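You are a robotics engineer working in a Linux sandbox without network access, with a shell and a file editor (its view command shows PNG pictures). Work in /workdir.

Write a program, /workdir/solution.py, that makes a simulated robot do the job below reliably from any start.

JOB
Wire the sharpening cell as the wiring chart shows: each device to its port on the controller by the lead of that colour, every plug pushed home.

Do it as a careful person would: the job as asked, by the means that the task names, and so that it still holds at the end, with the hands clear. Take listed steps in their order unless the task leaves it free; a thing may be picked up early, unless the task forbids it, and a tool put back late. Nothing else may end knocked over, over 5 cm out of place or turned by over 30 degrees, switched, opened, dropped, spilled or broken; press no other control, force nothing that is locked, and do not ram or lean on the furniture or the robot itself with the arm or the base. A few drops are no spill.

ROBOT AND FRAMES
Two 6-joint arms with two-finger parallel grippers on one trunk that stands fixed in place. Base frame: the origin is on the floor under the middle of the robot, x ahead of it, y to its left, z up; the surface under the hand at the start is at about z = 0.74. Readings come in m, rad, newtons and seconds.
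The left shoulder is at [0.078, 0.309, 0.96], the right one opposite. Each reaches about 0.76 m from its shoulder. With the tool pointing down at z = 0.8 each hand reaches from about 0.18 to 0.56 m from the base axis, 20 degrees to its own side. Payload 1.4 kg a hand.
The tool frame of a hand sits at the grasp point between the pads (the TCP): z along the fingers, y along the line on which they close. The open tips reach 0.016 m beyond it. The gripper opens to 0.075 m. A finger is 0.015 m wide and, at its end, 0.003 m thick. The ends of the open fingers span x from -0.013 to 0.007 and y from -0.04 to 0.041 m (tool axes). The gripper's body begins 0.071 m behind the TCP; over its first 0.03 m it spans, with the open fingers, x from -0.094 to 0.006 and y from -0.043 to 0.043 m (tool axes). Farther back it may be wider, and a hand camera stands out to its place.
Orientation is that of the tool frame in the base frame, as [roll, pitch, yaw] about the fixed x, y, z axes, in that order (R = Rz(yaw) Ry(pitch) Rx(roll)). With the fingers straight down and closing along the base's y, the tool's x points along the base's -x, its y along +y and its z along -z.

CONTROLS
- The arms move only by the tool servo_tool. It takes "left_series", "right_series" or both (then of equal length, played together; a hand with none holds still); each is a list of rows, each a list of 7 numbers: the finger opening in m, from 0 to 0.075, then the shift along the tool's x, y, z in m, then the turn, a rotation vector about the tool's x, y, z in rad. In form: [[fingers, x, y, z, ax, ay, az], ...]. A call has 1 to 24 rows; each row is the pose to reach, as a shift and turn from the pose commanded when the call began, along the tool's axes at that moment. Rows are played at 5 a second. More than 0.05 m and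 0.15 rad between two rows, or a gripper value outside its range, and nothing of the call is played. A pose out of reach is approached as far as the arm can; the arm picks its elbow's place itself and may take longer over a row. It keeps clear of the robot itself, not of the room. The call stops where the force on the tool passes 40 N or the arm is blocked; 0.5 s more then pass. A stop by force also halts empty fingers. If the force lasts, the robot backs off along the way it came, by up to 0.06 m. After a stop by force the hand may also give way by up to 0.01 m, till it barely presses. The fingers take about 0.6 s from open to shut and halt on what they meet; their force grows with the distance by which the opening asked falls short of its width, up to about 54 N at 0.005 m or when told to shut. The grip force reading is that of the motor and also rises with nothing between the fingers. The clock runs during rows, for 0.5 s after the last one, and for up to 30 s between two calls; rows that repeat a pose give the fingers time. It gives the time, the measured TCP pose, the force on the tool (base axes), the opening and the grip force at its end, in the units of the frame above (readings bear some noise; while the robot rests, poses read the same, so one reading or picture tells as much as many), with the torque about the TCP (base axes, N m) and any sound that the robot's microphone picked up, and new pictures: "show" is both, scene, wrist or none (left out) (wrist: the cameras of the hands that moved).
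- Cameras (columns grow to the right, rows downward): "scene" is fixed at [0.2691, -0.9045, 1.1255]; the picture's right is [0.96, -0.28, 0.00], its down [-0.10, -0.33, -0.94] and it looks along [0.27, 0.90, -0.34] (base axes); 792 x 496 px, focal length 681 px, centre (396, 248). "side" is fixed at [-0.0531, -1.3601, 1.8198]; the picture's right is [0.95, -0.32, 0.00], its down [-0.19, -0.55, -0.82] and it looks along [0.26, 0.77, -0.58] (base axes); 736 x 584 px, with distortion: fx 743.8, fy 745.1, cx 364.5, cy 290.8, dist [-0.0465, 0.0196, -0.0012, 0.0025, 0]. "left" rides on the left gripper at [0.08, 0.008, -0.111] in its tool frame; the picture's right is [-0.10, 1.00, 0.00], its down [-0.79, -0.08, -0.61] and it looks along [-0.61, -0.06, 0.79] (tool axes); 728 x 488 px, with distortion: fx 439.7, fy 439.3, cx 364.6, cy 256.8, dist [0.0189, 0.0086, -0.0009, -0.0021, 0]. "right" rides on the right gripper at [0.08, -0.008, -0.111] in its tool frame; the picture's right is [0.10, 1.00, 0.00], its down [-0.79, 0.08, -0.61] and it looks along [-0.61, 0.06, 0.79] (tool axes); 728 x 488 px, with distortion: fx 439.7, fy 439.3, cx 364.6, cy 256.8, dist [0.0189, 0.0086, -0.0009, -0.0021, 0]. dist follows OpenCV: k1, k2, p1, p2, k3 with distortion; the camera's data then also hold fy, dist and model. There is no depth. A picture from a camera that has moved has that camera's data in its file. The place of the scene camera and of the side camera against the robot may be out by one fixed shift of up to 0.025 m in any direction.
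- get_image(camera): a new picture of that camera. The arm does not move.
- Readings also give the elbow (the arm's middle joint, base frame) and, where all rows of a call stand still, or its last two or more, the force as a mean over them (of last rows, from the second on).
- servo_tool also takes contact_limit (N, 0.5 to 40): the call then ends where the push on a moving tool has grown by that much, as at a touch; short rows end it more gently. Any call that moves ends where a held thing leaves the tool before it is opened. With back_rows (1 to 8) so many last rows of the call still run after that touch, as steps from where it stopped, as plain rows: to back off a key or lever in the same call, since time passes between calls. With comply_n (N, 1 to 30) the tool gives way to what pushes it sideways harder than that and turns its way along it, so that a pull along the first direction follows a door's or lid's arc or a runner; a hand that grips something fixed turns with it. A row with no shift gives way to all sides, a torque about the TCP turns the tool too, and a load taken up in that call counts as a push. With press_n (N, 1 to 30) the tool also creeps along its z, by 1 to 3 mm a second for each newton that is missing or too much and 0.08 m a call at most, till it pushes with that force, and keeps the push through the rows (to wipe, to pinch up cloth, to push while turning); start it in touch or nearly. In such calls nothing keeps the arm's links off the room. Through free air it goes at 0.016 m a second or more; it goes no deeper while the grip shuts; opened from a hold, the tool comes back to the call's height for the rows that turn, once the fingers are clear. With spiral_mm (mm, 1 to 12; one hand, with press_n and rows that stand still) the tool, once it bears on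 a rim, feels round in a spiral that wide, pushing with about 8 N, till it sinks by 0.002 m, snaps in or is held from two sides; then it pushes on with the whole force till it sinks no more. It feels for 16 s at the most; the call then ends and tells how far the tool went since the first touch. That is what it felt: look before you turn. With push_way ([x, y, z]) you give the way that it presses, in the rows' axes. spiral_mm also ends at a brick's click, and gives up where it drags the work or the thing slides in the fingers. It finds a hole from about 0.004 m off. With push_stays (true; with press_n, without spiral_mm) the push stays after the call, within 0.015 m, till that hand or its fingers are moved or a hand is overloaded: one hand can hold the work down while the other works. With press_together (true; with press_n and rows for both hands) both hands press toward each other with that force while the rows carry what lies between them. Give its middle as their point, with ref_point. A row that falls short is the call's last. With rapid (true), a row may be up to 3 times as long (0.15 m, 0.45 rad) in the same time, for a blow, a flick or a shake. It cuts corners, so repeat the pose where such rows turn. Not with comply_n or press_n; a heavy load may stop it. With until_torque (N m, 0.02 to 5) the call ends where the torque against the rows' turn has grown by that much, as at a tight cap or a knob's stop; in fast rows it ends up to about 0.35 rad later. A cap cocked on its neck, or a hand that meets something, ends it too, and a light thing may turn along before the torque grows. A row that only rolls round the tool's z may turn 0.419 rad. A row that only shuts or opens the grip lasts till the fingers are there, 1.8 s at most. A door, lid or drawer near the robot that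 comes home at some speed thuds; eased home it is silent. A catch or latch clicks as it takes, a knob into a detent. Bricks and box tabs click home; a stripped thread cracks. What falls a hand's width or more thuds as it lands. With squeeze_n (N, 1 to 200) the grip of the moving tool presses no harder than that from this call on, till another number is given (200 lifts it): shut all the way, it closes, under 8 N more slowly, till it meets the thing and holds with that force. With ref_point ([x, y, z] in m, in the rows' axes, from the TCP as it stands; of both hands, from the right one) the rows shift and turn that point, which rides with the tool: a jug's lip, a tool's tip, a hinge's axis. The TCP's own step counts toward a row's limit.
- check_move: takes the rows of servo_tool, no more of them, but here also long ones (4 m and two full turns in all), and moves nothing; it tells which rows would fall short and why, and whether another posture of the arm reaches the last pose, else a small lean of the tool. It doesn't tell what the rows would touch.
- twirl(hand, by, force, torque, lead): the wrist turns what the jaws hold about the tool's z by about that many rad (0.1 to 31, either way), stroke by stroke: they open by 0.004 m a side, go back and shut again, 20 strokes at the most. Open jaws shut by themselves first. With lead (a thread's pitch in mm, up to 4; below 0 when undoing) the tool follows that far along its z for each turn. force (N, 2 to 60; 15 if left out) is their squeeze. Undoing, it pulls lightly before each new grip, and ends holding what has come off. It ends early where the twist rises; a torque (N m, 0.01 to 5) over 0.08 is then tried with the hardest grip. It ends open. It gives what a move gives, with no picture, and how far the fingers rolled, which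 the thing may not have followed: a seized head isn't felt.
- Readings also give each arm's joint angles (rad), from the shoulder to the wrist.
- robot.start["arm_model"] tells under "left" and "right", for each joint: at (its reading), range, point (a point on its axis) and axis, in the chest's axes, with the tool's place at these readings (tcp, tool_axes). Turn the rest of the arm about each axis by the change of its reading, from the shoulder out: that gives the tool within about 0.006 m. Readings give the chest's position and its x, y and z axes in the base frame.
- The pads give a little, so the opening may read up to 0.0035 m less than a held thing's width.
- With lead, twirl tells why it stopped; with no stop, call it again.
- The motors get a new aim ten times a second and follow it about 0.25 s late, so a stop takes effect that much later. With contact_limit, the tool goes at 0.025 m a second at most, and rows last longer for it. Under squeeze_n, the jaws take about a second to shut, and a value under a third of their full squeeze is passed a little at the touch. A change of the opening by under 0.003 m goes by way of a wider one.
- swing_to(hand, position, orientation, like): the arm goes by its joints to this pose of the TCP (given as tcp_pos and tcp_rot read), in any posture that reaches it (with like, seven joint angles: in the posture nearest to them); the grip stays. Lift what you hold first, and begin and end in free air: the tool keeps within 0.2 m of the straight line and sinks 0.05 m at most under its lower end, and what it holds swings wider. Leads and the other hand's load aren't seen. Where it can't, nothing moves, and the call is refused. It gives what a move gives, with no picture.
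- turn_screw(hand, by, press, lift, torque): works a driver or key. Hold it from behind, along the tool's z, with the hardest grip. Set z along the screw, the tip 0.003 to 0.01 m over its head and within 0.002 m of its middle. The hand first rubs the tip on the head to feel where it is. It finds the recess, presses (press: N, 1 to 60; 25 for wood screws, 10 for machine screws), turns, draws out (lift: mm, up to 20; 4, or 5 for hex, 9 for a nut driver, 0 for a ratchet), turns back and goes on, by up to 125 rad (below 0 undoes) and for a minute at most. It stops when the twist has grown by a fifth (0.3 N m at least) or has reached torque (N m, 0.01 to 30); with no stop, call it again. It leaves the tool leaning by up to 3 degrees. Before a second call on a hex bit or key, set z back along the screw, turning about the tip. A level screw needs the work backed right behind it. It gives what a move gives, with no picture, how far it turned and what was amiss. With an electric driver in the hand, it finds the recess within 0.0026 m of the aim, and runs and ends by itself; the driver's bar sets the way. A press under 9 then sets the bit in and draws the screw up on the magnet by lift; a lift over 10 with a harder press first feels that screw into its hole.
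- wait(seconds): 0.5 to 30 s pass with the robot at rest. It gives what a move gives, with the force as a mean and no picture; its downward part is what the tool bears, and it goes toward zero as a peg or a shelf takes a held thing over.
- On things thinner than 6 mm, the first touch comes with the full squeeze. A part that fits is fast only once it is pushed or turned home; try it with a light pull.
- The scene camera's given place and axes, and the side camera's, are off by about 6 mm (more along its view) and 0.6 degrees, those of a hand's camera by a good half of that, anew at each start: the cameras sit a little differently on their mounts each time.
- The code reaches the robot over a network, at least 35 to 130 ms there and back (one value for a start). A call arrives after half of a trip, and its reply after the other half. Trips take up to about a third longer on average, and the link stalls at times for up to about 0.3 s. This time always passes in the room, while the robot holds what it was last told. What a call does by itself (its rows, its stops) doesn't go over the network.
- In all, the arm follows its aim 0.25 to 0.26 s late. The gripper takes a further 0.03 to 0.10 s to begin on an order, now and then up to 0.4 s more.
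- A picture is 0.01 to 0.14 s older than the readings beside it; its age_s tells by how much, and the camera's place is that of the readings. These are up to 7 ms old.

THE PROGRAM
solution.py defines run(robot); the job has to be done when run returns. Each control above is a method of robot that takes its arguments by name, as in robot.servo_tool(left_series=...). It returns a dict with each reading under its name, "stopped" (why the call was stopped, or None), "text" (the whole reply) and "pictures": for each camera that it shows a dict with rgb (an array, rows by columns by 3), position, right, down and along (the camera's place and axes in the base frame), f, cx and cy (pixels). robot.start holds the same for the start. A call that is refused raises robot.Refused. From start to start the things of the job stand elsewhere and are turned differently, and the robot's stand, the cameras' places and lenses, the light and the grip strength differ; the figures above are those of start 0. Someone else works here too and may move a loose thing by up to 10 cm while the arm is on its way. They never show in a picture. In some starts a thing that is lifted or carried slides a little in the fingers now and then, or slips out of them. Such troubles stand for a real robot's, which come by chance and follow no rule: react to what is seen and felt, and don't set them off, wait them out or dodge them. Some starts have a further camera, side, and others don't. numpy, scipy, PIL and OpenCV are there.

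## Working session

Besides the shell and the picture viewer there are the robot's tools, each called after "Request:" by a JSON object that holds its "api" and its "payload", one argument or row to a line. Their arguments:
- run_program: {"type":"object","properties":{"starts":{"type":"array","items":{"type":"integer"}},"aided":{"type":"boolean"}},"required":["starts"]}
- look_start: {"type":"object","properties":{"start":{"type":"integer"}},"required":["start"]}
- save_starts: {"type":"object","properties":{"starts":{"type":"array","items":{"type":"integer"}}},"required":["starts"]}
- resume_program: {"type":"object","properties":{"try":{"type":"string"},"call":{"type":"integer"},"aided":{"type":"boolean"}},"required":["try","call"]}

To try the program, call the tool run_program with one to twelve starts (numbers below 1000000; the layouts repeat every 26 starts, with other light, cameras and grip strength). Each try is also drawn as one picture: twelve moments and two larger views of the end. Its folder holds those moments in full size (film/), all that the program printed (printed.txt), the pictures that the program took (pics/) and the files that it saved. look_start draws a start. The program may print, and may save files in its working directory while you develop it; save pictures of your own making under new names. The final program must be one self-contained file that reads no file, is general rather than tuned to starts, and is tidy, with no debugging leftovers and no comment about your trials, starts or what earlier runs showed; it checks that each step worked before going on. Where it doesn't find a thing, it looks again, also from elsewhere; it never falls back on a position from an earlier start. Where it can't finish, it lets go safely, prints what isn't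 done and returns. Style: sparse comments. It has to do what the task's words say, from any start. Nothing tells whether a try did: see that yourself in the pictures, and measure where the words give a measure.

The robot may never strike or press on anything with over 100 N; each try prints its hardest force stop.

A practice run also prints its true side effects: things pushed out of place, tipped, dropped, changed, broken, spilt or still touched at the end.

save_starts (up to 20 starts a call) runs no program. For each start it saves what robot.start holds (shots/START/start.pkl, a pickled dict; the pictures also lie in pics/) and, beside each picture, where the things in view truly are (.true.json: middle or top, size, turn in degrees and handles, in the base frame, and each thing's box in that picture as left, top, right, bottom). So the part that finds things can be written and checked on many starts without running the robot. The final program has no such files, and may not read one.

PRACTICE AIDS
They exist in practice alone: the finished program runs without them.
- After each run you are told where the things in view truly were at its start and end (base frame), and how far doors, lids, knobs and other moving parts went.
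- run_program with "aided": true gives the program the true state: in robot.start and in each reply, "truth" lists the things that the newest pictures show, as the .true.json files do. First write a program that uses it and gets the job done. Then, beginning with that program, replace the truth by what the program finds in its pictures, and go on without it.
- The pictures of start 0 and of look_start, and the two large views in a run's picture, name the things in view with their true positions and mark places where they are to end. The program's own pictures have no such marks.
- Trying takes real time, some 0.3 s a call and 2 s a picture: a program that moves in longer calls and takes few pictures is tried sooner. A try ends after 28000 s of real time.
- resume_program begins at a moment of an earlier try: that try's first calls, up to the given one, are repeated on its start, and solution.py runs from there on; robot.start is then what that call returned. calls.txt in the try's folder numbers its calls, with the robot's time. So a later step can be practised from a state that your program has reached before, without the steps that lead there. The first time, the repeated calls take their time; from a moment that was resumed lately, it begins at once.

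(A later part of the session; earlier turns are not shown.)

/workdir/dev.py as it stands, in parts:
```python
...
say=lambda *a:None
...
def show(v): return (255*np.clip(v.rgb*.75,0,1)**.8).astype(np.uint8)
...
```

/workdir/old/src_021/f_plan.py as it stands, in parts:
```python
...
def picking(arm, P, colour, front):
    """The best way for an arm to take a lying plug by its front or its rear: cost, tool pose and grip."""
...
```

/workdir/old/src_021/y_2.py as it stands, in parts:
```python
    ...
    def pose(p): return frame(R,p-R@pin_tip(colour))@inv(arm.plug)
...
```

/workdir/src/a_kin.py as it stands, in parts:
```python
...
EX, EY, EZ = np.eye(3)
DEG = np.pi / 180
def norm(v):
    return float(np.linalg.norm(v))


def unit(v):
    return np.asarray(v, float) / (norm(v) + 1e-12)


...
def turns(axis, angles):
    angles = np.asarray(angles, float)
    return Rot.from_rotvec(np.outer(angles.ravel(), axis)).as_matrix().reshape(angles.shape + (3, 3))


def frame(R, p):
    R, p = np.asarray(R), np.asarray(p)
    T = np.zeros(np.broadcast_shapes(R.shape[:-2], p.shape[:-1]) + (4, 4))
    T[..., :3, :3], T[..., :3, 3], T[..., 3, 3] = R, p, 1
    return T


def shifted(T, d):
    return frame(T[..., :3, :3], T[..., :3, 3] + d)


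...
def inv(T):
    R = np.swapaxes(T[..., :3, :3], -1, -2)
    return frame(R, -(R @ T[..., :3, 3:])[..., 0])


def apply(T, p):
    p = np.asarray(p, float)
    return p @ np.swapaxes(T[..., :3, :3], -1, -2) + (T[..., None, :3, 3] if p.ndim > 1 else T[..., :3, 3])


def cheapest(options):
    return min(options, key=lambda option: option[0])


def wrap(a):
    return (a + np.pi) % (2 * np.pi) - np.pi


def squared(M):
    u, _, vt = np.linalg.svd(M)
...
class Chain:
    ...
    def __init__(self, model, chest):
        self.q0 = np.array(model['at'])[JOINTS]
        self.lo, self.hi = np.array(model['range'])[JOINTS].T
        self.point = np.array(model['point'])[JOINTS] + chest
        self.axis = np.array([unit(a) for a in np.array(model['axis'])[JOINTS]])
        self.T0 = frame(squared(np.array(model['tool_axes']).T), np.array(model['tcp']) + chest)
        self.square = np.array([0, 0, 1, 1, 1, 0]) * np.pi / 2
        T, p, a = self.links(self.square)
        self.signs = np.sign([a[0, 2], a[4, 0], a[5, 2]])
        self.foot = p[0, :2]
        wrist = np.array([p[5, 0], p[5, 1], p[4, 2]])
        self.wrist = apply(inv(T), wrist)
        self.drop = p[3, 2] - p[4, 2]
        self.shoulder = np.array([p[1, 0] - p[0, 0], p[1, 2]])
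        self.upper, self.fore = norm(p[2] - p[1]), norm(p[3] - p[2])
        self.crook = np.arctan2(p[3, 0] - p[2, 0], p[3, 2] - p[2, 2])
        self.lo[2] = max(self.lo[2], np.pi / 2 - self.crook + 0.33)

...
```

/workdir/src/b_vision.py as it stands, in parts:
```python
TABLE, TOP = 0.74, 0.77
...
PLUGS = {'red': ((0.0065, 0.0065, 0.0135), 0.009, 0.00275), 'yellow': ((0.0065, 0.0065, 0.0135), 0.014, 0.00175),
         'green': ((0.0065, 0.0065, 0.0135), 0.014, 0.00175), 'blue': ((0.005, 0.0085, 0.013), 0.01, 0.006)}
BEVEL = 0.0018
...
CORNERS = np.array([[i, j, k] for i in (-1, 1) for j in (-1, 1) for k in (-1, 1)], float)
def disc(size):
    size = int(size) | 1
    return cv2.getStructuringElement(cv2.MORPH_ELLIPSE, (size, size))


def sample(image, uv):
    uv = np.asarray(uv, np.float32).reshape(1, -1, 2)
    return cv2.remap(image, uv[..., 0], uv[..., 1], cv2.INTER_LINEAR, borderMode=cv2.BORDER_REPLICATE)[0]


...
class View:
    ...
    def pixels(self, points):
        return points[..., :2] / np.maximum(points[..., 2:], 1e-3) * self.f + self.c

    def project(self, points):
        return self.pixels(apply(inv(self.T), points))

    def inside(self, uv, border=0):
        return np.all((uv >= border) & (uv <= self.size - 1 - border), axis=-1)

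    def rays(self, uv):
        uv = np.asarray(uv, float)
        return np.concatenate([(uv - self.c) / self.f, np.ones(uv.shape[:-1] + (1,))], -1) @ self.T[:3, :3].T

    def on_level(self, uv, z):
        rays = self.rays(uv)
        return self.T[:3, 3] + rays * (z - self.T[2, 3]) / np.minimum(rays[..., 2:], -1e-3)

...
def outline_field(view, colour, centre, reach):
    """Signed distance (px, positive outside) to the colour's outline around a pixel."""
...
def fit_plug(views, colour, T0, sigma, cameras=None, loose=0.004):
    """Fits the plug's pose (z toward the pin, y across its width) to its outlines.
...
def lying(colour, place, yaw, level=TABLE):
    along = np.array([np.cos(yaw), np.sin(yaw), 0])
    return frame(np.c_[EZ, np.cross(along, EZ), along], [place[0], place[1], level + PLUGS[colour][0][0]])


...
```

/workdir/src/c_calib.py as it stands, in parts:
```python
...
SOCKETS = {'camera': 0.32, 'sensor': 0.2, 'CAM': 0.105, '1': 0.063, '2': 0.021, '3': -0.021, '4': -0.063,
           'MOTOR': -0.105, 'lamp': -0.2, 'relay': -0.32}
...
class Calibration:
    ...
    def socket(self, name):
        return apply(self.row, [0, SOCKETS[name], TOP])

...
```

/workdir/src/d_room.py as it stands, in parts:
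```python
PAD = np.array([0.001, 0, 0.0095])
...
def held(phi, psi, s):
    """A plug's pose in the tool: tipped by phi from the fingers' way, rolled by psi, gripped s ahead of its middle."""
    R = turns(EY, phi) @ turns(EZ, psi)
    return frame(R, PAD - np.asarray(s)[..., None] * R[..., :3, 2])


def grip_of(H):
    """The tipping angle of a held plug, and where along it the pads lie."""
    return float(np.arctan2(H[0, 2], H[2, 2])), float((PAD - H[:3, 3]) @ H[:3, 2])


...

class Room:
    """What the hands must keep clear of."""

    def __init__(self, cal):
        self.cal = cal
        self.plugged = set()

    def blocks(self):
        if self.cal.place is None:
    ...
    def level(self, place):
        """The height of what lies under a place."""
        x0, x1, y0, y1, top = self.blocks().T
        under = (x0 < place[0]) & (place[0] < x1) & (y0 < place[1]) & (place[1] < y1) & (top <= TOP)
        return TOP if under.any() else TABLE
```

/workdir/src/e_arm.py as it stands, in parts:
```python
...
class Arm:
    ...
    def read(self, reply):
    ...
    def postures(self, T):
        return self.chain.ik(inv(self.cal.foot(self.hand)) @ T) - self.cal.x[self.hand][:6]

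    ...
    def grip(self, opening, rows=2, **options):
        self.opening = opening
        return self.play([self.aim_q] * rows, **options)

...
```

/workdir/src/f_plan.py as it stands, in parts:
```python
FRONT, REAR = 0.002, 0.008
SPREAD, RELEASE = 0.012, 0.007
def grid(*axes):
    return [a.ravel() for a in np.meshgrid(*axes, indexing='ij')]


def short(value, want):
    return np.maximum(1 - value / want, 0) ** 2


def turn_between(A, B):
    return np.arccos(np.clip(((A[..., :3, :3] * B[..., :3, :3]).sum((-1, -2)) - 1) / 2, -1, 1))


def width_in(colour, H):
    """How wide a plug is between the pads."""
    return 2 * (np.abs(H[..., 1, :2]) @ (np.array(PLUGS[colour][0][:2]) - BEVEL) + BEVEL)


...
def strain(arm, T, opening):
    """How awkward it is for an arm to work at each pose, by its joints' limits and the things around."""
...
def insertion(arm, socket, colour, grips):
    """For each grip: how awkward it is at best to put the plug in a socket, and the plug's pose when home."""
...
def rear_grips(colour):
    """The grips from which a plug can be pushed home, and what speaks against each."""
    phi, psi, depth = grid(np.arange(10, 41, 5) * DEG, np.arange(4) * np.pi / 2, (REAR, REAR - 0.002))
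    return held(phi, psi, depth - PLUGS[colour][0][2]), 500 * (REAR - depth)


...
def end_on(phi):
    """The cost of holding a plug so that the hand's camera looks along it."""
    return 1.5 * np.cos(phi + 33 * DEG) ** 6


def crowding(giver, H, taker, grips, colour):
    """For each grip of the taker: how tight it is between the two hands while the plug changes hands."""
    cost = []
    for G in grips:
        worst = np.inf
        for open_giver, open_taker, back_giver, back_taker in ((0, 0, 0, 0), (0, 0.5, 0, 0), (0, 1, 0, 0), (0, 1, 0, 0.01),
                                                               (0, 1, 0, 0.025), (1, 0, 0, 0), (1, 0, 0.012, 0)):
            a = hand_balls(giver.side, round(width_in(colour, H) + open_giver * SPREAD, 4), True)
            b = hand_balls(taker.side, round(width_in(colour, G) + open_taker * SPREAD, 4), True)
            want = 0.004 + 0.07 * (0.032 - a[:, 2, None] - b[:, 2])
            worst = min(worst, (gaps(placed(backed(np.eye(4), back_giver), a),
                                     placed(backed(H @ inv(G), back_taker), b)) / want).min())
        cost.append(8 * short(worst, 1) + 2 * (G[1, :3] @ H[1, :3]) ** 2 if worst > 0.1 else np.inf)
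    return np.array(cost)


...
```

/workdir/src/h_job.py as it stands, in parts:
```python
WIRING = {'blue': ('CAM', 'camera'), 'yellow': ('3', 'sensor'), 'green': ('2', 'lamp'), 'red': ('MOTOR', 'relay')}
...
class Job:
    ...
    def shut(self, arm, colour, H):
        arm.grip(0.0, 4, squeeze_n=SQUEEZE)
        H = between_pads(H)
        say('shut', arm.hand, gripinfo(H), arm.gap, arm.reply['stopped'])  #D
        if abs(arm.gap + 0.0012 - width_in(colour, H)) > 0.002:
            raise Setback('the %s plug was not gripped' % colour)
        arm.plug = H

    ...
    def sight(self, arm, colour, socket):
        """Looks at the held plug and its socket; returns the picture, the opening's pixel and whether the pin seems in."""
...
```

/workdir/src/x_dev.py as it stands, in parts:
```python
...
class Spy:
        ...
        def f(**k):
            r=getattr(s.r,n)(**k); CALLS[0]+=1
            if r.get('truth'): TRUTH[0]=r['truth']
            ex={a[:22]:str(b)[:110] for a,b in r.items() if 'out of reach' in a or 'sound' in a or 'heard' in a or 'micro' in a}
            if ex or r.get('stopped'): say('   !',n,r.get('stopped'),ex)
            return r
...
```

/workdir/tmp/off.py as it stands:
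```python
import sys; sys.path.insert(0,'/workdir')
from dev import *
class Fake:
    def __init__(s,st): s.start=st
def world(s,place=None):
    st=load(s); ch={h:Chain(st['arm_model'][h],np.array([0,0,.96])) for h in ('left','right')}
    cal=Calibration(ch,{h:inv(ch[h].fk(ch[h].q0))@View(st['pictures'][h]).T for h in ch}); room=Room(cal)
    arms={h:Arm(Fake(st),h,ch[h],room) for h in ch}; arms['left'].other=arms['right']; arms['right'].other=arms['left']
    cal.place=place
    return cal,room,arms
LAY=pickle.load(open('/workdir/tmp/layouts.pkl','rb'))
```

```bash
cd /workdir && python3 - <<'E'
def sub(f,a,b,n=1):
    s=open(f).read(); assert s.count(a)>=1,(f,a); open(f,'w').write(s.replace(a,b,n))
sub('src/a_kin.py','self.crook + 0.33)','self.crook + 0.42)')
sub('src/a_kin.py','''def wrap(a):
    return (a + np.pi) % (2 * np.pi) - np.pi


''','')
open('dev.py','a').write('def wrap(a): return (a+np.pi)%(2*np.pi)-np.pi\n')
sub('src/f_plan.py','def crowding(','''def picking(arm, plug, colour, front, shun):
    """The best way for an arm to take a loose plug by its front or its rear: cost, tool pose and grip.

    shun holds poses of the tool that did not work.
    """
    half, P = PLUGS[colour][0], plug.pose
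    phi, psi = grid(np.arange(-175, 181, 5) * DEG, np.arange(24) * 15 * DEG)
    if front:
        cost = np.where(phi > 0, np.maximum(118 - phi / DEG, 0) / 10, np.hypot(1, np.maximum(phi / DEG + 77, 0) / 8)) ** 2
    else:
        cost = (np.maximum(phi / DEG - 108, 0) / 11) ** 2 + (np.maximum(-76 - phi / DEG, 0) / 6) ** 2
        cost += np.where((np.abs(phi / DEG - 25) < 16) & (np.abs(np.sin(2 * psi)) < 0.1), 0, 3.5)
    H = held(phi, psi, half[2] - FRONT if front else 0.006 - half[2])
    T = P @ inv(H)
    keep = (T[:, 2, 2] < -0.55) & (np.abs(T[:, 2, 1]) < 0.42) & (cost < 14)
    cost, phi, psi, H, T = (a[keep] for a in (cost, phi, psi, H, T))
    if not keep.any():
        return np.inf, None, None

    def beside(xs, distances, z):
        points = np.array([[x, way, z] for x in xs for way in (-1, 1) for _ in distances])
        reach = width_in(colour, H)[:, None] / 2 + np.resize(distances, len(points))
        return (T[:, None, :3, :3] @ (points * (1 + EY * (reach[..., None] - 1)))[..., None])[..., 0] + T[:, None, :3, 3]

    tips = beside((-0.003, 0.006), (SPREAD / 2 + 0.002,), 0.016)
    lift = np.maximum(arm.room.level(P[:3, 3]) + 0.0005 - tips[..., 2].min(1), 0)
    T = shifted(T, np.outer(lift, EZ))
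    cost += (strain(arm, T, 2 * half[1] + SPREAD)[0] + end_on(phi) + (lift / 0.004) ** 2 + np.where(lift > 0.007, np.inf, 0)
             + 1.5 * np.sin(2 * psi) ** 2 + (T[:, 2, 1] / 0.28) ** 2 + (np.arcsin(T[:, 2, 0]) + 10 * DEG) ** 2 / 0.7 ** 2
             + 12 * clutter(plug, colour, beside((-0.005, 0, 0.005), (0.002, 0.005, 0.008), 0.013)))
    for other in shun:
        cost += 3 * short(turn_between(T, other) + 30 * np.linalg.norm(T[:, :3, 3] - other[:3, 3], axis=1), 1.2)
    best = cost.argmin()
    return cost[best], T[best], H[best]


def crowding(''')
E
cat > src/g_find.py <<'E'
LAMP = np.array([[0.058 + 0.023 * np.cos(a), -0.2 + 0.023 * np.sin(a), z]
                 for a in np.arange(12) * np.pi / 6 for z in (0.785, 0.872)])
# A loose plug: its pose, and pairs of a picture and the plug's pose in that picture's camera.
Plug = namedtuple('Plug', 'pose sights')


def lead_mask(view, colour, room):
    """The pixels of a lead's colour over the table, without the lamp and the lead's seated plugs."""
    mask = (view.tint(colour) > 0.5).astype(np.uint8)
    plugs = [CORNERS * [0.011, 0.011, 0.019] + [0, SOCKETS[name], TOP + 0.019]
             for name, seat in room.plugged.items() if seat.colour == colour]
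    for body in [LAMP] * (colour != 'blue') + plugs:
        points = apply(inv(view.T) @ room.cal.row, body)
        if points[:, 2].min() > 0.02:
            cv2.fillConvexPoly(mask, cv2.convexHull(np.round(view.pixels(points)).astype(np.int32)), 0)
    v, u = np.nonzero(mask)
    x, y, _ = view.on_level(np.c_[u, v], TABLE).T
    mask[v, u] = (0.1 < x) & (x < room.cal.place[0] + 0.42) & (np.abs(y) < 0.7)
    return mask


def overlaps(view, room):
    """The pairs of colours in which a picture shows the first lead lying across the second."""
    masks = {colour: cv2.morphologyEx(lead_mask(view, colour, room), cv2.MORPH_OPEN, np.ones((2, 2))) for colour in PLUGS}
    found = set()
    for upper, lower in permutations(masks, 2):
        _, _, stats, ends = cv2.connectedComponentsWithStats(cv2.dilate(masks[upper], disc(9)) & masks[lower])
        for a, b in combinations(ends[1:][stats[1:, 4] >= 4], 2):
            line = np.linspace(a, b, 11)
            if norm(a - b) < 32 and sample(masks[upper].astype(np.float32), line[4:7]).min() > 0.6:
                found.add((upper, lower))
    return found


def blobs(view, colour, room):
    """The pixels at which something of a lead's colour is as thick as a plug's body."""
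    mask = lead_mask(view, colour, room)
    depth = cv2.distanceTransform(mask, cv2.DIST_L2, 5)
    v, u = np.nonzero(mask)
    thick = np.zeros(mask.shape, np.float32)
    thick[v, u] = (depth[v, u] - 0.5) * apply(inv(view.T), view.on_level(np.c_[u, v], TABLE + 0.006))[:, 2] / view.f[0]
    count, labels = cv2.connectedComponents((thick > 0.0036).astype(np.uint8))
    found = []
    for i in range(1, count):
        v, u = np.nonzero(labels == i)
        weight = thick[v, u] - 0.0035
        if len(u) >= 8 and 0.0044 < thick[v, u].max() < 0.016:
            found.append((weight.sum() / view.scale(view.on_level([u[0], v[0]], TABLE)) ** 2,
                          np.average(np.c_[u, v], axis=0, weights=weight)))
    return [uv for _, uv in sorted(found, key=lambda blob: -blob[0])[:4]]


def crossing_point(a, uv_a, b, uv_b):
    """Where the rays through two pixels of two pictures come closest, by how much they miss, and their angle."""
    ray_a, ray_b = unit(a.rays(uv_a)), unit(b.rays(uv_b))
    normal = np.cross(ray_a, ray_b)
    depth, _, miss = np.linalg.lstsq(np.c_[ray_a, -ray_b, unit(normal)], b.T[:3, 3] - a.T[:3, 3], rcond=None)[0]
    return a.T[:3, 3] + depth * ray_a, abs(miss), norm(normal)


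def cable_at_rear(view, colour, C):
    """How much more of the colour continues behind a plug's body than ahead of it, from -1 to 1."""
    half = PLUGS[colour][0]
    tint = cv2.dilate(view.tint(colour), disc(3))
    outline = cv2.convexHull(view.pixels(apply(C, CORNERS * half)).astype(np.float32))
    seen = []
    for way in (-1, 1):
        uv = view.pixels(apply(C, np.outer(way * (half[2] + np.arange(0.002, 0.02, 0.0015)), EZ)))
        uv = uv[[cv2.pointPolygonTest(outline, (float(u), float(v)), True) < -2 for u, v in uv]][:6]
        seen.append(sample(tint, uv).mean() if len(uv) else 0.0)
    return float(seen[0] - seen[1])


def pointing(yaw, dip, roll=0.0):
    return turns(EZ, yaw) @ turns(EY, np.pi / 2 + dip) @ turns(EZ, roll)


def fit_loose(views, pixels, colour, centre, guess=None):
    """How well a plug fits that two pictures show at these pixels, and that plug."""
    half = PLUGS[colour][0]
    yaw, dip = grid(np.arange(24) * 15 * DEG, np.array([-50, -25, 0, 20, 40, 60, 80]) * DEG)
    along = np.r_[-half[2] - np.array([0.011, 0.007, 0.003]), np.linspace(-1, 1, 4) * (half[2] - 0.004)]
    inset = np.r_[0.001, 0.0015, 0.002, [0.004] * 4]
    spines = centre + along[:, None] * pointing(yaw, dip)[:, None, :, 2]
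    misfit = 0.002 * np.abs(dip)
    for view, uv in zip(views, pixels):
        scale = view.scale(centre)
        field = outline_field(view, colour, uv, 0.04 * scale)
        outside = field(view.project(spines.reshape(-1, 3)) + uv - view.project(centre)).reshape(len(yaw), -1) / scale
        misfit += np.clip(outside + inset, 0, 0.005).sum(1)
    starts = [] if guess is None else [guess]
    for k in np.argsort(misfit)[:25]:
        R = pointing(yaw[k], dip[k])
        if len(starts) < 3 and all(R[:, 2] @ other[:, 2] < 0.8 for other in starts):
            starts.append(R)
    shifts = [view.rays(uv) - view.rays(view.project(centre)) for view, uv in zip(views, pixels)]
    cameras = [shifted(view.T, -shift * view.f[0] / view.scale(centre)) for view, shift in zip(views, shifts)]

    def fit(P):
        P, agree, disagree = fit_plug(views, colour, P, [0.006] * 3 + [0.3] * 3, cameras, 0.003)
        rear = max(cable_at_rear(view, colour, view.fitted) for view in views)
        flat = np.exp(-(P[2, 2] ** 2 + min(P[2, 1] ** 2, P[2, 0] ** 2 + (colour == 'blue'))) / 0.15 ** 2)
        return (agree - 0.6 * disagree + 0.5 * (min(rear, 0.6) - 0.6) + 0.03 * flat,
                Plug(P, [(view, view.fitted) for view in views]))

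    score, plug = max((fit(frame(R, centre)) for R in starts), key=lambda option: option[0])
    rolls = np.array([45, 90, 135] if colour == 'blue' else [30, 60]) * DEG
    rolled = [fit(plug.pose @ frame(turns(EZ, roll), np.zeros(3))) for roll in rolls if score < 0.95]
    return max([(score, plug)] + rolled, key=lambda option: option[0])


def resting(plug, colour, room):
    """Lays a plug's pose flat if it nearly is, and on what is under it if it nearly touches that."""
    (half, pin, pin_half), P = PLUGS[colour], plug.pose
    yaw, dip = np.arctan2(P[1, 2], P[0, 2]), -np.arcsin(P[2, 2])
    if dip > 45 * DEG:
        return plug
    R = pointing(yaw, dip).T @ P[:3, :3]
    roll = np.arctan2(R[1, 0], R[0, 0])
    square = np.round(roll / (np.pi / 2)) * np.pi / 2
    P = frame(pointing(yaw, dip * (abs(dip) > 4 * DEG), roll if abs(roll - square) > 10 * DEG else square), P[:3, 3])
    lowest = min(apply(P, CORNERS * (np.array(half) - BEVEL))[:, 2].min() - BEVEL,
                 apply(P, EZ * (half[2] + pin))[2] - min(pin_half, 0.002))
    above = lowest - room.level(P[:3, 3])
    ray = P[:3, 3] - plug.sights[0][0].T[:3, 3]
    return plug._replace(pose=shifted(P, -above * ray / ray[2]) if -0.015 < above < 0.008 else P)


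def find_plugs(views, colour, room, known):
    """Adds to the known plugs those that the last picture and an earlier one both show.

    Returns the places of what looks like a plug but is not yet known.
    """
    def is_new(view, uv, within):
        return all(norm(uv - view.project(plug.pose[:3, 3])) > within * view.scale(plug.pose[:3, 3]) for plug in known)

    def open_blobs(view):
        return [uv for uv in view.blobs if is_new(view, uv, 0.016)]

    last = views[-1]
    last.blobs = blobs(last, colour, room)
    found = []
    for uv in open_blobs(last):
        pairs = [(*crossing_point(last, uv, view, other), view, other) for view in views[:-1] for other in open_blobs(view)]
        pairs = [pair for pair in pairs if pair[1] < 0.01 and pair[2] > 0.22 and TABLE - 0.025 < pair[0][2] < 0.88]
        for centre, _, _, view, other in sorted(pairs, key=lambda pair: pair[1] - 0.01 * pair[2])[:2]:
            found.append(fit_loose([last, view], [uv, other], colour, centre))
            if found[-1][0] > 0.8:
                break
    for score, plug in sorted(found, key=lambda option: -option[0]):
        say('  fit', score, plug.pose[:3, 3], plug.pose[:3, 2], plug.pose[2, :2])  #D
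        if score > 0.45 and is_new(last, last.project(plug.pose[:3, 3]), 0.012):
            known.append(resting(plug, colour, room))
    return [view.on_level(uv, TABLE + 0.01) for view in views[::-1] for uv in open_blobs(view)]


def find_again(view, plug, colour, room):
    """Fits a known plug anew in a closer picture; None if it is not there any more."""
    place = plug.pose[:3, 3]
    miss, uv = cheapest([(norm(uv - view.project(place)), uv) for uv in blobs(view, colour, room)] + [(np.inf, None)])
    if miss > 0.025 * view.scale(place):
        return None
    ray = unit(place - view.T[:3, 3])
    earlier, C = min(plug.sights, key=lambda sight: unit(place - sight[0].T[:3, 3]) @ ray)
    score, found = fit_loose([view, earlier], [uv, earlier.pixels(C[:3, 3])], colour, view.on_level(uv, place[2]),
                             plug.pose[:3, :3])
    say('  again', score, found.pose[:3, 3], found.pose[:3, 2], found.pose[2, :2])  #D
    return resting(found, colour, room) if score > 0.45 else None


def clutter(plug, colour, points):
    """For many sets of points near a loose plug: the share at which the pictures show a cable or another plug."""
    local = apply(inv(plug.pose), points.reshape(-1, 3))
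    maybe, seen = np.ones(len(local)), np.zeros(len(local))
    for view, C in plug.sights:
        body = np.zeros(view.sat.shape, np.uint8)
        outline = view.pixels(apply(C, CORNERS * (np.array(PLUGS[colour][0]) + 0.0008)))
        cv2.fillConvexPoly(body, cv2.convexHull(np.round(outline).astype(np.int32)), 1)
        uv = view.pixels(apply(C, local))
        hidden = np.maximum(sample(body, uv), ~view.inside(uv))
        filled = sample(((view.sat > 0.48) & (view.sat * view.val > 0.09)).astype(np.float32), uv) * (1 - hidden)
        maybe, seen = maybe * np.maximum(filled, hidden), np.maximum(seen, filled)
    return (maybe * seen).reshape(points.shape[:-1]).mean(-1)
E
python3 - <<'E'
def sub(f,a,b,n=1):
    s=open(f).read(); assert s.count(a)>=1,(f,a); open(f,'w').write(s.replace(a,b,n))
sub('/workdir/src/d_room.py','self.plugged = set()','self.plugged = {}')
sub('/workdir/src/d_room.py','class Room:','''Seat = namedtuple('Seat', 'colour pose')


class Room:''')
E
cat > tmp/p3.py <<'E'
from off import *
cal,room,arms=world(0)
for n,(place,plugs) in LAY.items():
    cal.place=place; o=[]
    for colour,(port,dev_) in WIRING.items():
        R,rc=rear_grips(colour); fits={a:(insertion(a,dev_,colour,R)[0]+rc).min() for a in arms.values()}
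        opts=[]
        for c,p,yaw in plugs:
            if c!=colour: continue
            P=lying(c,p,(yaw-90)*DEG)
            for a in arms.values():
                for front in (True,False):
                    cost,T,H=picking(a,Plug(P,[]),c,front,[])
                    opts.append((cost+fits[a.other if front else a]+6*abs(p[1]-cal.socket(dev_)[1]),a.hand[0]+'FR'[not front]+'%4d q%.2f'%(round(grip_of(H)[0]/DEG),a.postures(T)[2])+'nf'[int(abs(p[1]-cal.socket(dev_)[1])>min(abs(q[1]-cal.socket(dev_)[1]) for d,q,_ in plugs if d==c))]))
        c,t=cheapest(opts); o.append('%s %4.1f %s'%(colour[0],c,t))
    print('%2d'%n,place.round(2),' | '.join(o))
E
cd tmp && time python3 p3.py
```

```text
 0 [ 0.3  -0.08] b  3.9 lF 110 q1.37f | y  1.2 lF 115 q1.92n | g  3.0 rF 115 q2.07n | r  4.1 rR  95 q1.17n
 1 [ 0.42 -0.02] b  inf lF 100 q0.84n | y  2.2 rF 115 q1.14n | g  3.5 rF 120 q1.14n | r  4.5 rR 105 q1.13n
 2 [0.4  0.03] b  6.1 lR 100 q0.94f | y  4.0 lF 120 q1.01n | g  6.1 lF 120 q1.01f | r  5.6 rR 110 q0.97f
 3 [0.43 0.04] b 10.4 lR 125 q0.81n | y  4.9 rF 125 q0.99f | g  4.4 rF 125 q1.02f | r  4.4 rR 110 q1.19n
 4 [ 0.31 -0.1 ] b  4.2 lF 110 q1.44n | y  2.1 rF 115 q1.38f | g  4.6 rR  90 q1.10n | r  5.2 rR  90 q1.27f
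 5 [ 0.35 -0.03] b  5.3 lR  95 q1.14n | y  2.1 lF 115 q1.31f | g  2.4 rF 110 q1.72n | r  5.5 rR 115 q1.13n
 6 [ 0.39 -0.04] b  8.1 lR 120 q0.90f | y  1.6 lF 115 q1.16n | g  4.4 rF 120 q1.04f | r  6.1 rR 115 q0.95n
 7 [ 0.34 -0.04] b  5.9 lR 105 q1.24f | y  2.1 lF 115 q1.11n | g  2.1 rF 115 q1.62n | r  5.4 rR 115 q1.05nTraceback (most recent call last):
  File "/workdir/tmp/p3.py", line 6, in <module>
    R,rc=rear_grips(colour); fits={a:(insertion(a,dev_,colour,R)[0]+rc).min() for a in arms.values()}
                                      ~~~~~~~~~^^^^^^^^^^^^^^^^^
  File "/workdir/src/f_plan.py", line 53, in insertion
    P, H = seated(arm, socket, colour, yaw), grips[k]
           ~~~~~~^^^^^^^^^^^^^^^^^^^^^^^^^^
  File "/workdir/src/f_plan.py", line 47, in seated
    return frame(turns(EZ, yaw) @ DOWN, arm.cal.socket(socket) + [0, 0, PLUGS[colour][0][2]])
                                        ~~~~~~~~~~~~~~^^^^^^^^
  File "/workdir/src/c_calib.py", line 76, in socket
    return apply(self.row, [0, SOCKETS[name], TOP])
                 ^^^^^^^^
  File "/workdir/src/c_calib.py", line 73, in row
    return frame(np.eye(3), [*self.place, 0])
                            ^^^^^^^^^^^^^^^^
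TypeError: Value after * must be an iterable, not NoneType

real	0m4.346s
user	0m4.348s
sys	0m0.208s
```

```bash
cd /workdir/tmp && sed -i 's/    cal.place=place; o=\[\]/    if place is None: print(n,"None",[p for c,p,_ in plugs if c=="blue"]); continue\n    cal.place=place; o=[]/' p3.py && sed -i "s/print('%2d'%n,place.round(2),' | '.join(o))/print('%2d'%n,place.round(2),' | '.join(o),[(p[0],p[1],y) for c,p,y in plugs if c=='blue'])/" p3.py && python3 p3.py
```

```text
 0 [ 0.3  -0.08] b  3.9 lF 110 q1.37f | y  1.2 lF 115 q1.92n | g  3.0 rF 115 q2.07n | r  4.1 rR  95 q1.17n [(0.493, 0.282, -73.0), (0.534, 0.148, -73.0)]
 1 [ 0.42 -0.02] b  inf lF 100 q0.84n | y  2.2 rF 115 q1.14n | g  3.5 rF 120 q1.14n | r  4.5 rR 105 q1.13n [(0.593, 0.228, -115.0), (0.588, 0.09, -126.0)]
 2 [0.4  0.03] b  6.1 lR 100 q0.94f | y  4.0 lF 120 q1.01n | g  6.1 lF 120 q1.01f | r  5.6 rR 110 q0.97f [(0.601, 0.308, -116.0), (0.541, 0.182, -116.0)]
 3 [0.43 0.04] b 10.4 lR 125 q0.81n | y  4.9 rF 125 q0.99f | g  4.4 rF 125 q1.02f | r  4.4 rR 110 q1.19n [(0.657, 0.339, -119.0), (0.589, 0.217, -119.0)]
 4 [ 0.31 -0.1 ] b  4.2 lF 110 q1.44n | y  2.1 rF 115 q1.38f | g  4.6 rR  90 q1.10n | r  5.2 rR  90 q1.27f [(0.542, 0.185, -85.0), (0.555, 0.046, -85.0)]
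 5 [ 0.35 -0.03] b  5.3 lR  95 q1.14n | y  2.1 lF 115 q1.31f | g  2.4 rF 110 q1.72n | r  5.5 rR 115 q1.13n [(0.445, 0.387, -59.0), (0.517, 0.267, -59.0)]
 6 [ 0.39 -0.04] b  8.1 lR 120 q0.90f | y  1.6 lF 115 q1.16n | g  4.4 rF 120 q1.04f | r  6.1 rR 115 q0.95n [(0.566, 0.335, -65.0), (0.625, 0.208, -65.0)]
 7 [ 0.34 -0.04] b  5.9 lR 105 q1.24f | y  2.1 lF 115 q1.11n | g  2.1 rF 115 q1.62n | r  5.4 rR 115 q1.05n [(0.541, 0.363, -89.0), (0.543, 0.223, -89.0)]
8 None [(0.592, 0.21, 0.745), (0.523, 0.089, 0.745)]
 9 [ 0.39 -0.04] b 11.4 lR 130 q0.94f | y  1.9 lF 120 q1.16n | g  3.5 rF 120 q1.10n | r  4.8 rR 110 q1.00n [(0.588, 0.334, -62.0), (0.654, 0.211, -62.0)]
10 [0.4  0.03] b  5.6 lR 100 q1.07f | y  3.4 lF 120 q1.15n | g  2.3 rF 110 q1.27n | r  4.6 rR 105 q1.15f [(0.577, 0.295, -112.0), (0.524, 0.165, -112.0)]
11 [ 0.35 -0.04] b  5.1 lR 100 q1.10f | y  2.3 rF 120 q1.16n | g  2.7 rF 115 q1.79n | r  7.3 rR 120 q1.05f [(0.533, 0.379, -97.0), (0.516, 0.24, -97.0)]
12 [ 0.41 -0.12] b  5.0 lF 120 q1.12n | y  2.5 rF 120 q1.21f | g  5.0 rR 105 q1.29f | r  4.6 rR 110 q1.16n [(0.637, 0.214, -102.0), (0.609, 0.077, -102.0)]
13 [0.4  0.04] b  4.7 lR  95 q1.13f | y  4.9 rF 135 q0.90f | g  1.9 rF 115 q1.19n | r  4.4 rR 105 q1.19n [(0.491, 0.445, -67.0), (0.547, 0.317, -67.0)]
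14 [ 0.39 -0.14] b  8.5 lR 115 q1.02n | y  2.7 rF 115 q1.22f | g  4.9 rR 110 q1.13n | r  6.9 rR 120 q1.06n [(0.607, 0.219, -87.0), (0.614, 0.079, -87.0)]
15 [ 0.36 -0.03] b  6.9 lR 115 q0.93n | y  1.4 lF 115 q1.62n | g  2.7 rF 115 q1.44n | r  5.5 rR 115 q1.04n [(0.616, 0.217, -94.0), (0.606, 0.077, -94.0)]
16 [0.4  0.01] b  5.6 lR 110 q1.12f | y  2.4 lF 110 q1.42n | g  2.8 lF 115 q1.21f | r  5.0 rR 110 q1.03n [(0.561, 0.444, -87.0), (0.568, 0.304, -87.0)]
17 [ 0.39 -0.09] b 11.0 lR 130 q0.96n | y  2.7 rF 120 q1.10f | g  5.8 lF-110 q0.89f | r  5.5 rR 110 q0.91n [(0.666, 0.259, -123.0), (0.589, 0.142, -123.0)]
18 [ 0.41 -0.04] b  5.5 lR 110 q1.23f | y  2.8 lF 125 q1.02n | g  4.8 rR 110 q1.13n | r  4.6 rR 110 q1.10n [(0.556, 0.403, -99.0), (0.535, 0.265, -99.0)]
19 [ 0.41 -0.02] b 14.4 lR 115 q0.73n | y  2.0 lF 115 q1.40n | g  2.7 lF 115 q1.36f | r  4.3 rR 105 q1.17n [(0.635, 0.248, -100.0), (0.611, 0.11, -100.0)]
20 [0.41 0.  ] b  7.5 lR 120 q1.04f | y  3.2 lF 120 q1.02n | g  4.3 rF 125 q0.94n | r  4.4 rR 105 q1.21n [(0.611, 0.417, -107.0), (0.57, 0.284, -107.0)]
21 [0.41 0.02] b  8.4 lR 120 q0.86n | y  3.7 lF 125 q1.18n | g  3.0 lF 120 q1.24f | r  6.4 rR 115 q0.98n [(0.57, 0.404, -61.0), (0.638, 0.281, -61.0)]
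22 [0.42 0.04] b  5.6 lR 110 q1.17f | y  4.1 lR 100 q1.16n | g  2.3 lF 115 q1.19f | r  4.3 rR 105 q1.20n [(0.558, 0.435, -72.0), (0.601, 0.302, -72.0)]
23 [ 0.36 -0.08] b  4.7 lF 115 q1.39n | y  2.1 rF 115 q1.62n | g  6.6 lF 120 q1.05f | r  4.4 rR 100 q1.17f [(0.587, 0.279, -91.0), (0.584, 0.139, -91.0)]
24 [0.39 0.03] b  6.1 lR 110 q0.94f | y  4.1 rF 125 q0.97f | g  4.5 lF 125 q0.94f | r  4.9 rR 110 q1.36f [(0.617, 0.396, -98.0), (0.598, 0.257, -98.0)]
25 [0.41 0.  ] b  9.3 lR 125 q1.01f | y  3.0 lF 120 q1.20f | g  2.4 lF 120 q1.18n | r 10.5 rR 125 q0.85f [(0.569, 0.342, -63.0), (0.633, 0.217, -63.0)]
```

```bash
cd /workdir && python3 - <<'E'
s=open('src/f_plan.py').read()
a=s.index('def picking('); b=s.index('def crowding(')
s=s[:a]+'''def picking(arm, plug, colour, front, shun):
    """The best way for an arm to take a loose plug by its front or its rear: cost, tool pose and opening.

    The fingers may stand a little askew to the plug, as it turns when they shut. shun holds poses that did not work.
    """
    half, P = PLUGS[colour][0], plug.pose
    phi, psi, skew = grid(np.arange(-175, 181, 5) * DEG, np.arange(24) * 15 * DEG, np.arange(-2, 3) * 13 * DEG)
    if front:
        cost = np.where(phi > 0, np.maximum(118 - phi / DEG, 0) / 10, np.hypot(1, np.maximum(phi / DEG + 77, 0) / 8)) ** 2
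    else:
        cost = (np.maximum(phi / DEG - 108, 0) / 11) ** 2 + (np.maximum(-76 - phi / DEG, 0) / 6) ** 2
        cost += np.where((np.abs(phi / DEG - 25) < 16) & (np.abs(np.sin(2 * psi)) < 0.1), 0, 3.5)
    R = P[:3, :3] @ turns(-EZ, psi) @ turns(EX, skew) @ turns(-EY, phi)
    keep = (R[:, 2, 2] < -0.5) & (np.abs(R[:, 2, 1]) < 0.42) & (cost < 14)
    if not keep.any():
        return np.inf, None, None
    cost, phi, psi, skew, R = (a[keep] for a in (cost, phi, psi, skew, R))
    T = frame(R, apply(P, EZ * (half[2] - FRONT if front else 0.006 - half[2])) - R @ PAD)
    opening = width_in(colour, inv(T) @ P) + SPREAD + 0.016 * np.abs(skew)

    def fingers(xs, outward, z):
        x, way, out = grid(xs, (-1, 1), outward)
        y = way * (opening[:, None] / 2 + out)
        return apply(T, np.stack(np.broadcast_arrays(x, y, z), -1))

    lift = np.maximum(arm.room.level(P[:3, 3]) + 0.0005 - fingers((-0.003, 0.006), (0.002,), 0.016)[..., 2].min(1), 0)
    T = shifted(T, np.outer(lift, EZ))
    cost += (strain(arm, T, 2 * half[1] + SPREAD)[0] + end_on(phi) + (lift / 0.004) ** 2 + np.where(lift > 0.007, np.inf, 0)
             + 1.5 * np.sin(2 * psi) ** 2 + (skew / 0.27) ** 2 + (R[:, 2, 1] / 0.28) ** 2
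             + (np.arcsin(R[:, 2, 0]) + 10 * DEG) ** 2 / 0.8 ** 2
             + 12 * clutter(plug, colour, fingers((-0.005, 0, 0.005), (-0.004, -0.001, 0.002), 0.013)))
    for other in shun:
        cost += 3 * short(turn_between(T, other) + 30 * np.linalg.norm(T[:, :3, 3] - other[:3, 3], axis=1), 1.2)
    best = cost.argmin()
    return cost[best], T[best], opening[best]


'''+s[b:]
open('src/f_plan.py','w').write(s)
E
cd tmp; cat > p3.py <<'E'
from off import *
cal,room,arms=world(0)
for n,(place,plugs) in LAY.items():
    cal.place=np.array([.40,-.08]) if place is None else place; o=[]
    for colour,(port,dev_) in WIRING.items():
        R,rc=rear_grips(colour); opts=[]; t0=time.process_time()
        fits={(a,s):(insertion(a,s,colour,R)[0]+rc).min() for a in arms.values() for s in (port,dev_)}
        for c,p,yaw in plugs:
            if c!=colour: continue
            P=lying(c,p,(yaw-90)*DEG)
            for a in arms.values():
                for front in (True,False):
                    cost,T,op=picking(a,Plug(P,[]),c,front,[])
                    if not np.isfinite(cost): continue
                    H=inv(T)@P
                    for s in (port,dev_):
                        opts.append((cost+fits[a.other if front else a,s]+6*abs(p[1]-cal.socket(s)[1])+5*(s==port),a.hand[0]+'FR'[not front]+'%4d k%3d t%3d q%.2f '%(round(grip_of(H)[0]/DEG),np.arcsin(H[1,2])/DEG,np.arcsin(T[2,1])/DEG,a.postures(T)[2])+'DP'[s==port]))
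        c,t=cheapest(opts+[(99,'')]); o.append('%s %4.1f %s'%(colour[0],c,t))
    print('%2d'%n,' | '.join(o),'%.1fs'%(time.process_time()-t0))
E
python3 p3.py
```

```text
 0 b  3.9 lF 110 k  0 t  0 q1.37 D | y  1.2 lF 115 k  0 t  0 q1.92 D | g  3.0 rF 115 k  0 t  0 q2.07 D | r  4.1 rR  95 k  0 t  0 q1.17 D 0.3s
 1 b  9.4 lR 110 k 13 t  0 q0.96 D | y  2.2 rF 115 k  0 t  0 q1.14 D | g  3.4 rF 120 k  0 t  0 q1.14 D | r  4.5 rR 105 k  0 t  0 q1.13 D 0.4s
 2 b  6.1 lR 100 k  0 t  0 q0.94 D | y  3.9 rF 135 k  0 t  0 q1.17 D | g  4.2 rF 125 k-13 t  0 q1.13 D | r  5.6 rR 110 k  0 t  0 q0.97 D 0.5s
 3 b  7.2 lR 115 k-13 t  0 q1.10 D | y  4.7 rF 120 k 13 t  0 q0.92 D | g  4.4 rF 125 k  0 t  0 q1.02 D | r  4.3 rR 110 k  0 t  0 q1.19 D 0.4s
 4 b  4.0 lF 115 k 13 t  0 q1.54 D | y  2.1 rF 115 k  0 t  0 q1.38 D | g  4.6 rR  90 k  0 t  0 q1.10 D | r  5.2 rR  90 k  0 t  0 q1.27 D 0.3s
 5 b  5.2 lR  95 k  0 t  0 q1.14 D | y  2.0 lF 115 k  0 t  0 q1.31 D | g  2.4 rF 110 k  0 t  0 q1.72 D | r  5.5 rR 115 k  0 t  0 q1.13 D 0.4s
 6 b  7.9 lR 110 k-26 t  0 q1.25 D | y  1.6 lF 115 k  0 t  0 q1.16 D | g  4.4 rF 120 k  0 t  0 q1.04 D | r  6.1 rR 115 k  0 t  0 q0.95 D 0.4s
 7 b  5.9 lR 105 k  0 t  0 q1.24 D | y  2.0 lF 115 k  0 t  0 q1.11 D | g  2.1 rF 115 k  0 t  0 q1.62 D | r  5.4 rR 115 k  0 t  0 q1.05 D 0.4s
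 8 b  6.0 lR 115 k  0 t  0 q1.10 D | y  1.9 lF 120 k  0 t  0 q1.55 D | g  5.5 lF -95 k  0 t 15 q1.16 D | r  4.5 rR 110 k  0 t  0 q1.23 D 0.4s
 9 b  8.2 lR 110 k-26 t  0 q1.06 D | y  1.8 lF 120 k  0 t  0 q1.16 D | g  3.4 rF 120 k  0 t  0 q1.10 D | r  4.8 rR 110 k  0 t  0 q1.00 D 0.4s
10 b  5.6 lR 100 k  0 t  0 q1.07 D | y  3.3 lF 120 k  0 t  0 q1.15 D | g  2.2 rF 110 k  0 t  0 q1.27 D | r  4.6 rR 105 k  0 t  0 q1.15 D 0.4s
11 b  5.1 lR 100 k  0 t  0 q1.10 D | y  2.3 rF 120 k  0 t  0 q1.16 D | g  2.6 rF 115 k  0 t  0 q1.79 D | r  6.8 rF 120 k  0 t  0 q1.22 P 0.4s
12 b  5.0 lF 120 k  0 t  0 q1.12 D | y  2.5 rF 120 k  0 t  0 q1.21 D | g  5.0 rR 105 k  0 t  0 q1.29 D | r  4.6 rR 110 k  0 t  0 q1.16 D 0.4s
13 b  4.6 lR  95 k  0 t  0 q1.13 D | y  4.7 rF 135 k  0 t  0 q0.90 D | g  1.8 rF 115 k  0 t  0 q1.19 D | r  4.4 rR 105 k  0 t  0 q1.19 D 0.5s
14 b  4.2 lF 115 k-12 t  0 q1.19 D | y  2.7 rF 115 k  0 t  0 q1.22 D | g  4.9 rR 110 k  0 t  0 q1.13 D | r  6.9 rR 120 k  0 t  0 q1.06 D 0.4s
15 b  6.8 lR 115 k  0 t  0 q0.93 D | y  1.4 lF 115 k  0 t  0 q1.62 D | g  2.7 rF 115 k  0 t  0 q1.44 D | r  5.5 rR 115 k  0 t  0 q1.04 D 0.4s
16 b  5.6 lR 110 k  0 t  0 q1.12 D | y  2.4 lF 110 k  0 t  0 q1.42 D | g  2.8 lF 115 k  0 t  0 q1.21 D | r  5.0 rR 110 k  0 t  0 q1.03 D 0.4s
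17 b  7.4 lR 115 k-13 t  0 q0.95 D | y  2.6 rF 120 k  0 t  0 q1.10 D | g  4.7 lF 120 k-12 t  0 q0.92 D | r  5.5 rR 110 k  0 t  0 q0.91 D 0.4s
18 b  5.5 lR 110 k  0 t  0 q1.23 D | y  2.7 lF 125 k  0 t  0 q1.02 D | g  4.8 rR 110 k  0 t  0 q1.13 D | r  4.6 rR 110 k  0 t  0 q1.10 D 0.4s
19 b  8.1 lF 120 k 13 t  0 q1.06 P | y  1.9 lF 115 k  0 t  0 q1.40 D | g  2.7 lF 115 k  0 t  0 q1.36 D | r  4.3 rR 105 k  0 t  0 q1.17 D 0.4s
20 b  7.5 lR 120 k  0 t  0 q1.04 D | y  3.1 lF 120 k  0 t  0 q1.02 D | g  4.1 rF 130 k 13 t  0 q1.09 D | r  4.4 rR 105 k  0 t  0 q1.21 D 0.4s
21 b  8.1 lR 110 k-26 t  0 q1.13 D | y  3.6 lF 125 k  0 t  0 q1.18 D | g  3.0 lF 120 k  0 t  0 q1.24 D | r  6.2 rF 115 k  0 t  0 q1.14 P 0.4s
22 b  5.6 lR 110 k  0 t  0 q1.17 D | y  4.1 lR 100 k  0 t  0 q1.16 D | g  2.2 lF 115 k  0 t  0 q1.19 D | r  4.3 rR 105 k  0 t  0 q1.20 D 0.5s
23 b  4.7 lF 115 k  0 t  0 q1.39 D | y  2.0 rF 115 k  0 t  0 q1.62 D | g  6.5 lF 120 k  0 t-14 q1.05 D | r  4.4 rR 100 k  0 t  0 q1.17 D 0.4s
24 b  6.1 lR 110 k  0 t  0 q0.94 D | y  4.0 rF 125 k  0 t  0 q0.97 D | g  3.3 rF 120 k-13 t  0 q1.30 D | r  4.9 rR 110 k  0 t  0 q1.36 D 0.4s
25 b  7.0 lR 115 k 13 t  0 q1.30 D | y  3.0 lF 120 k  0 t  0 q1.20 D | g  2.4 lF 120 k  0 t  0 q1.18 D | r  7.8 rF 125 k-13 t  0 q1.04 P 0.4s
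```

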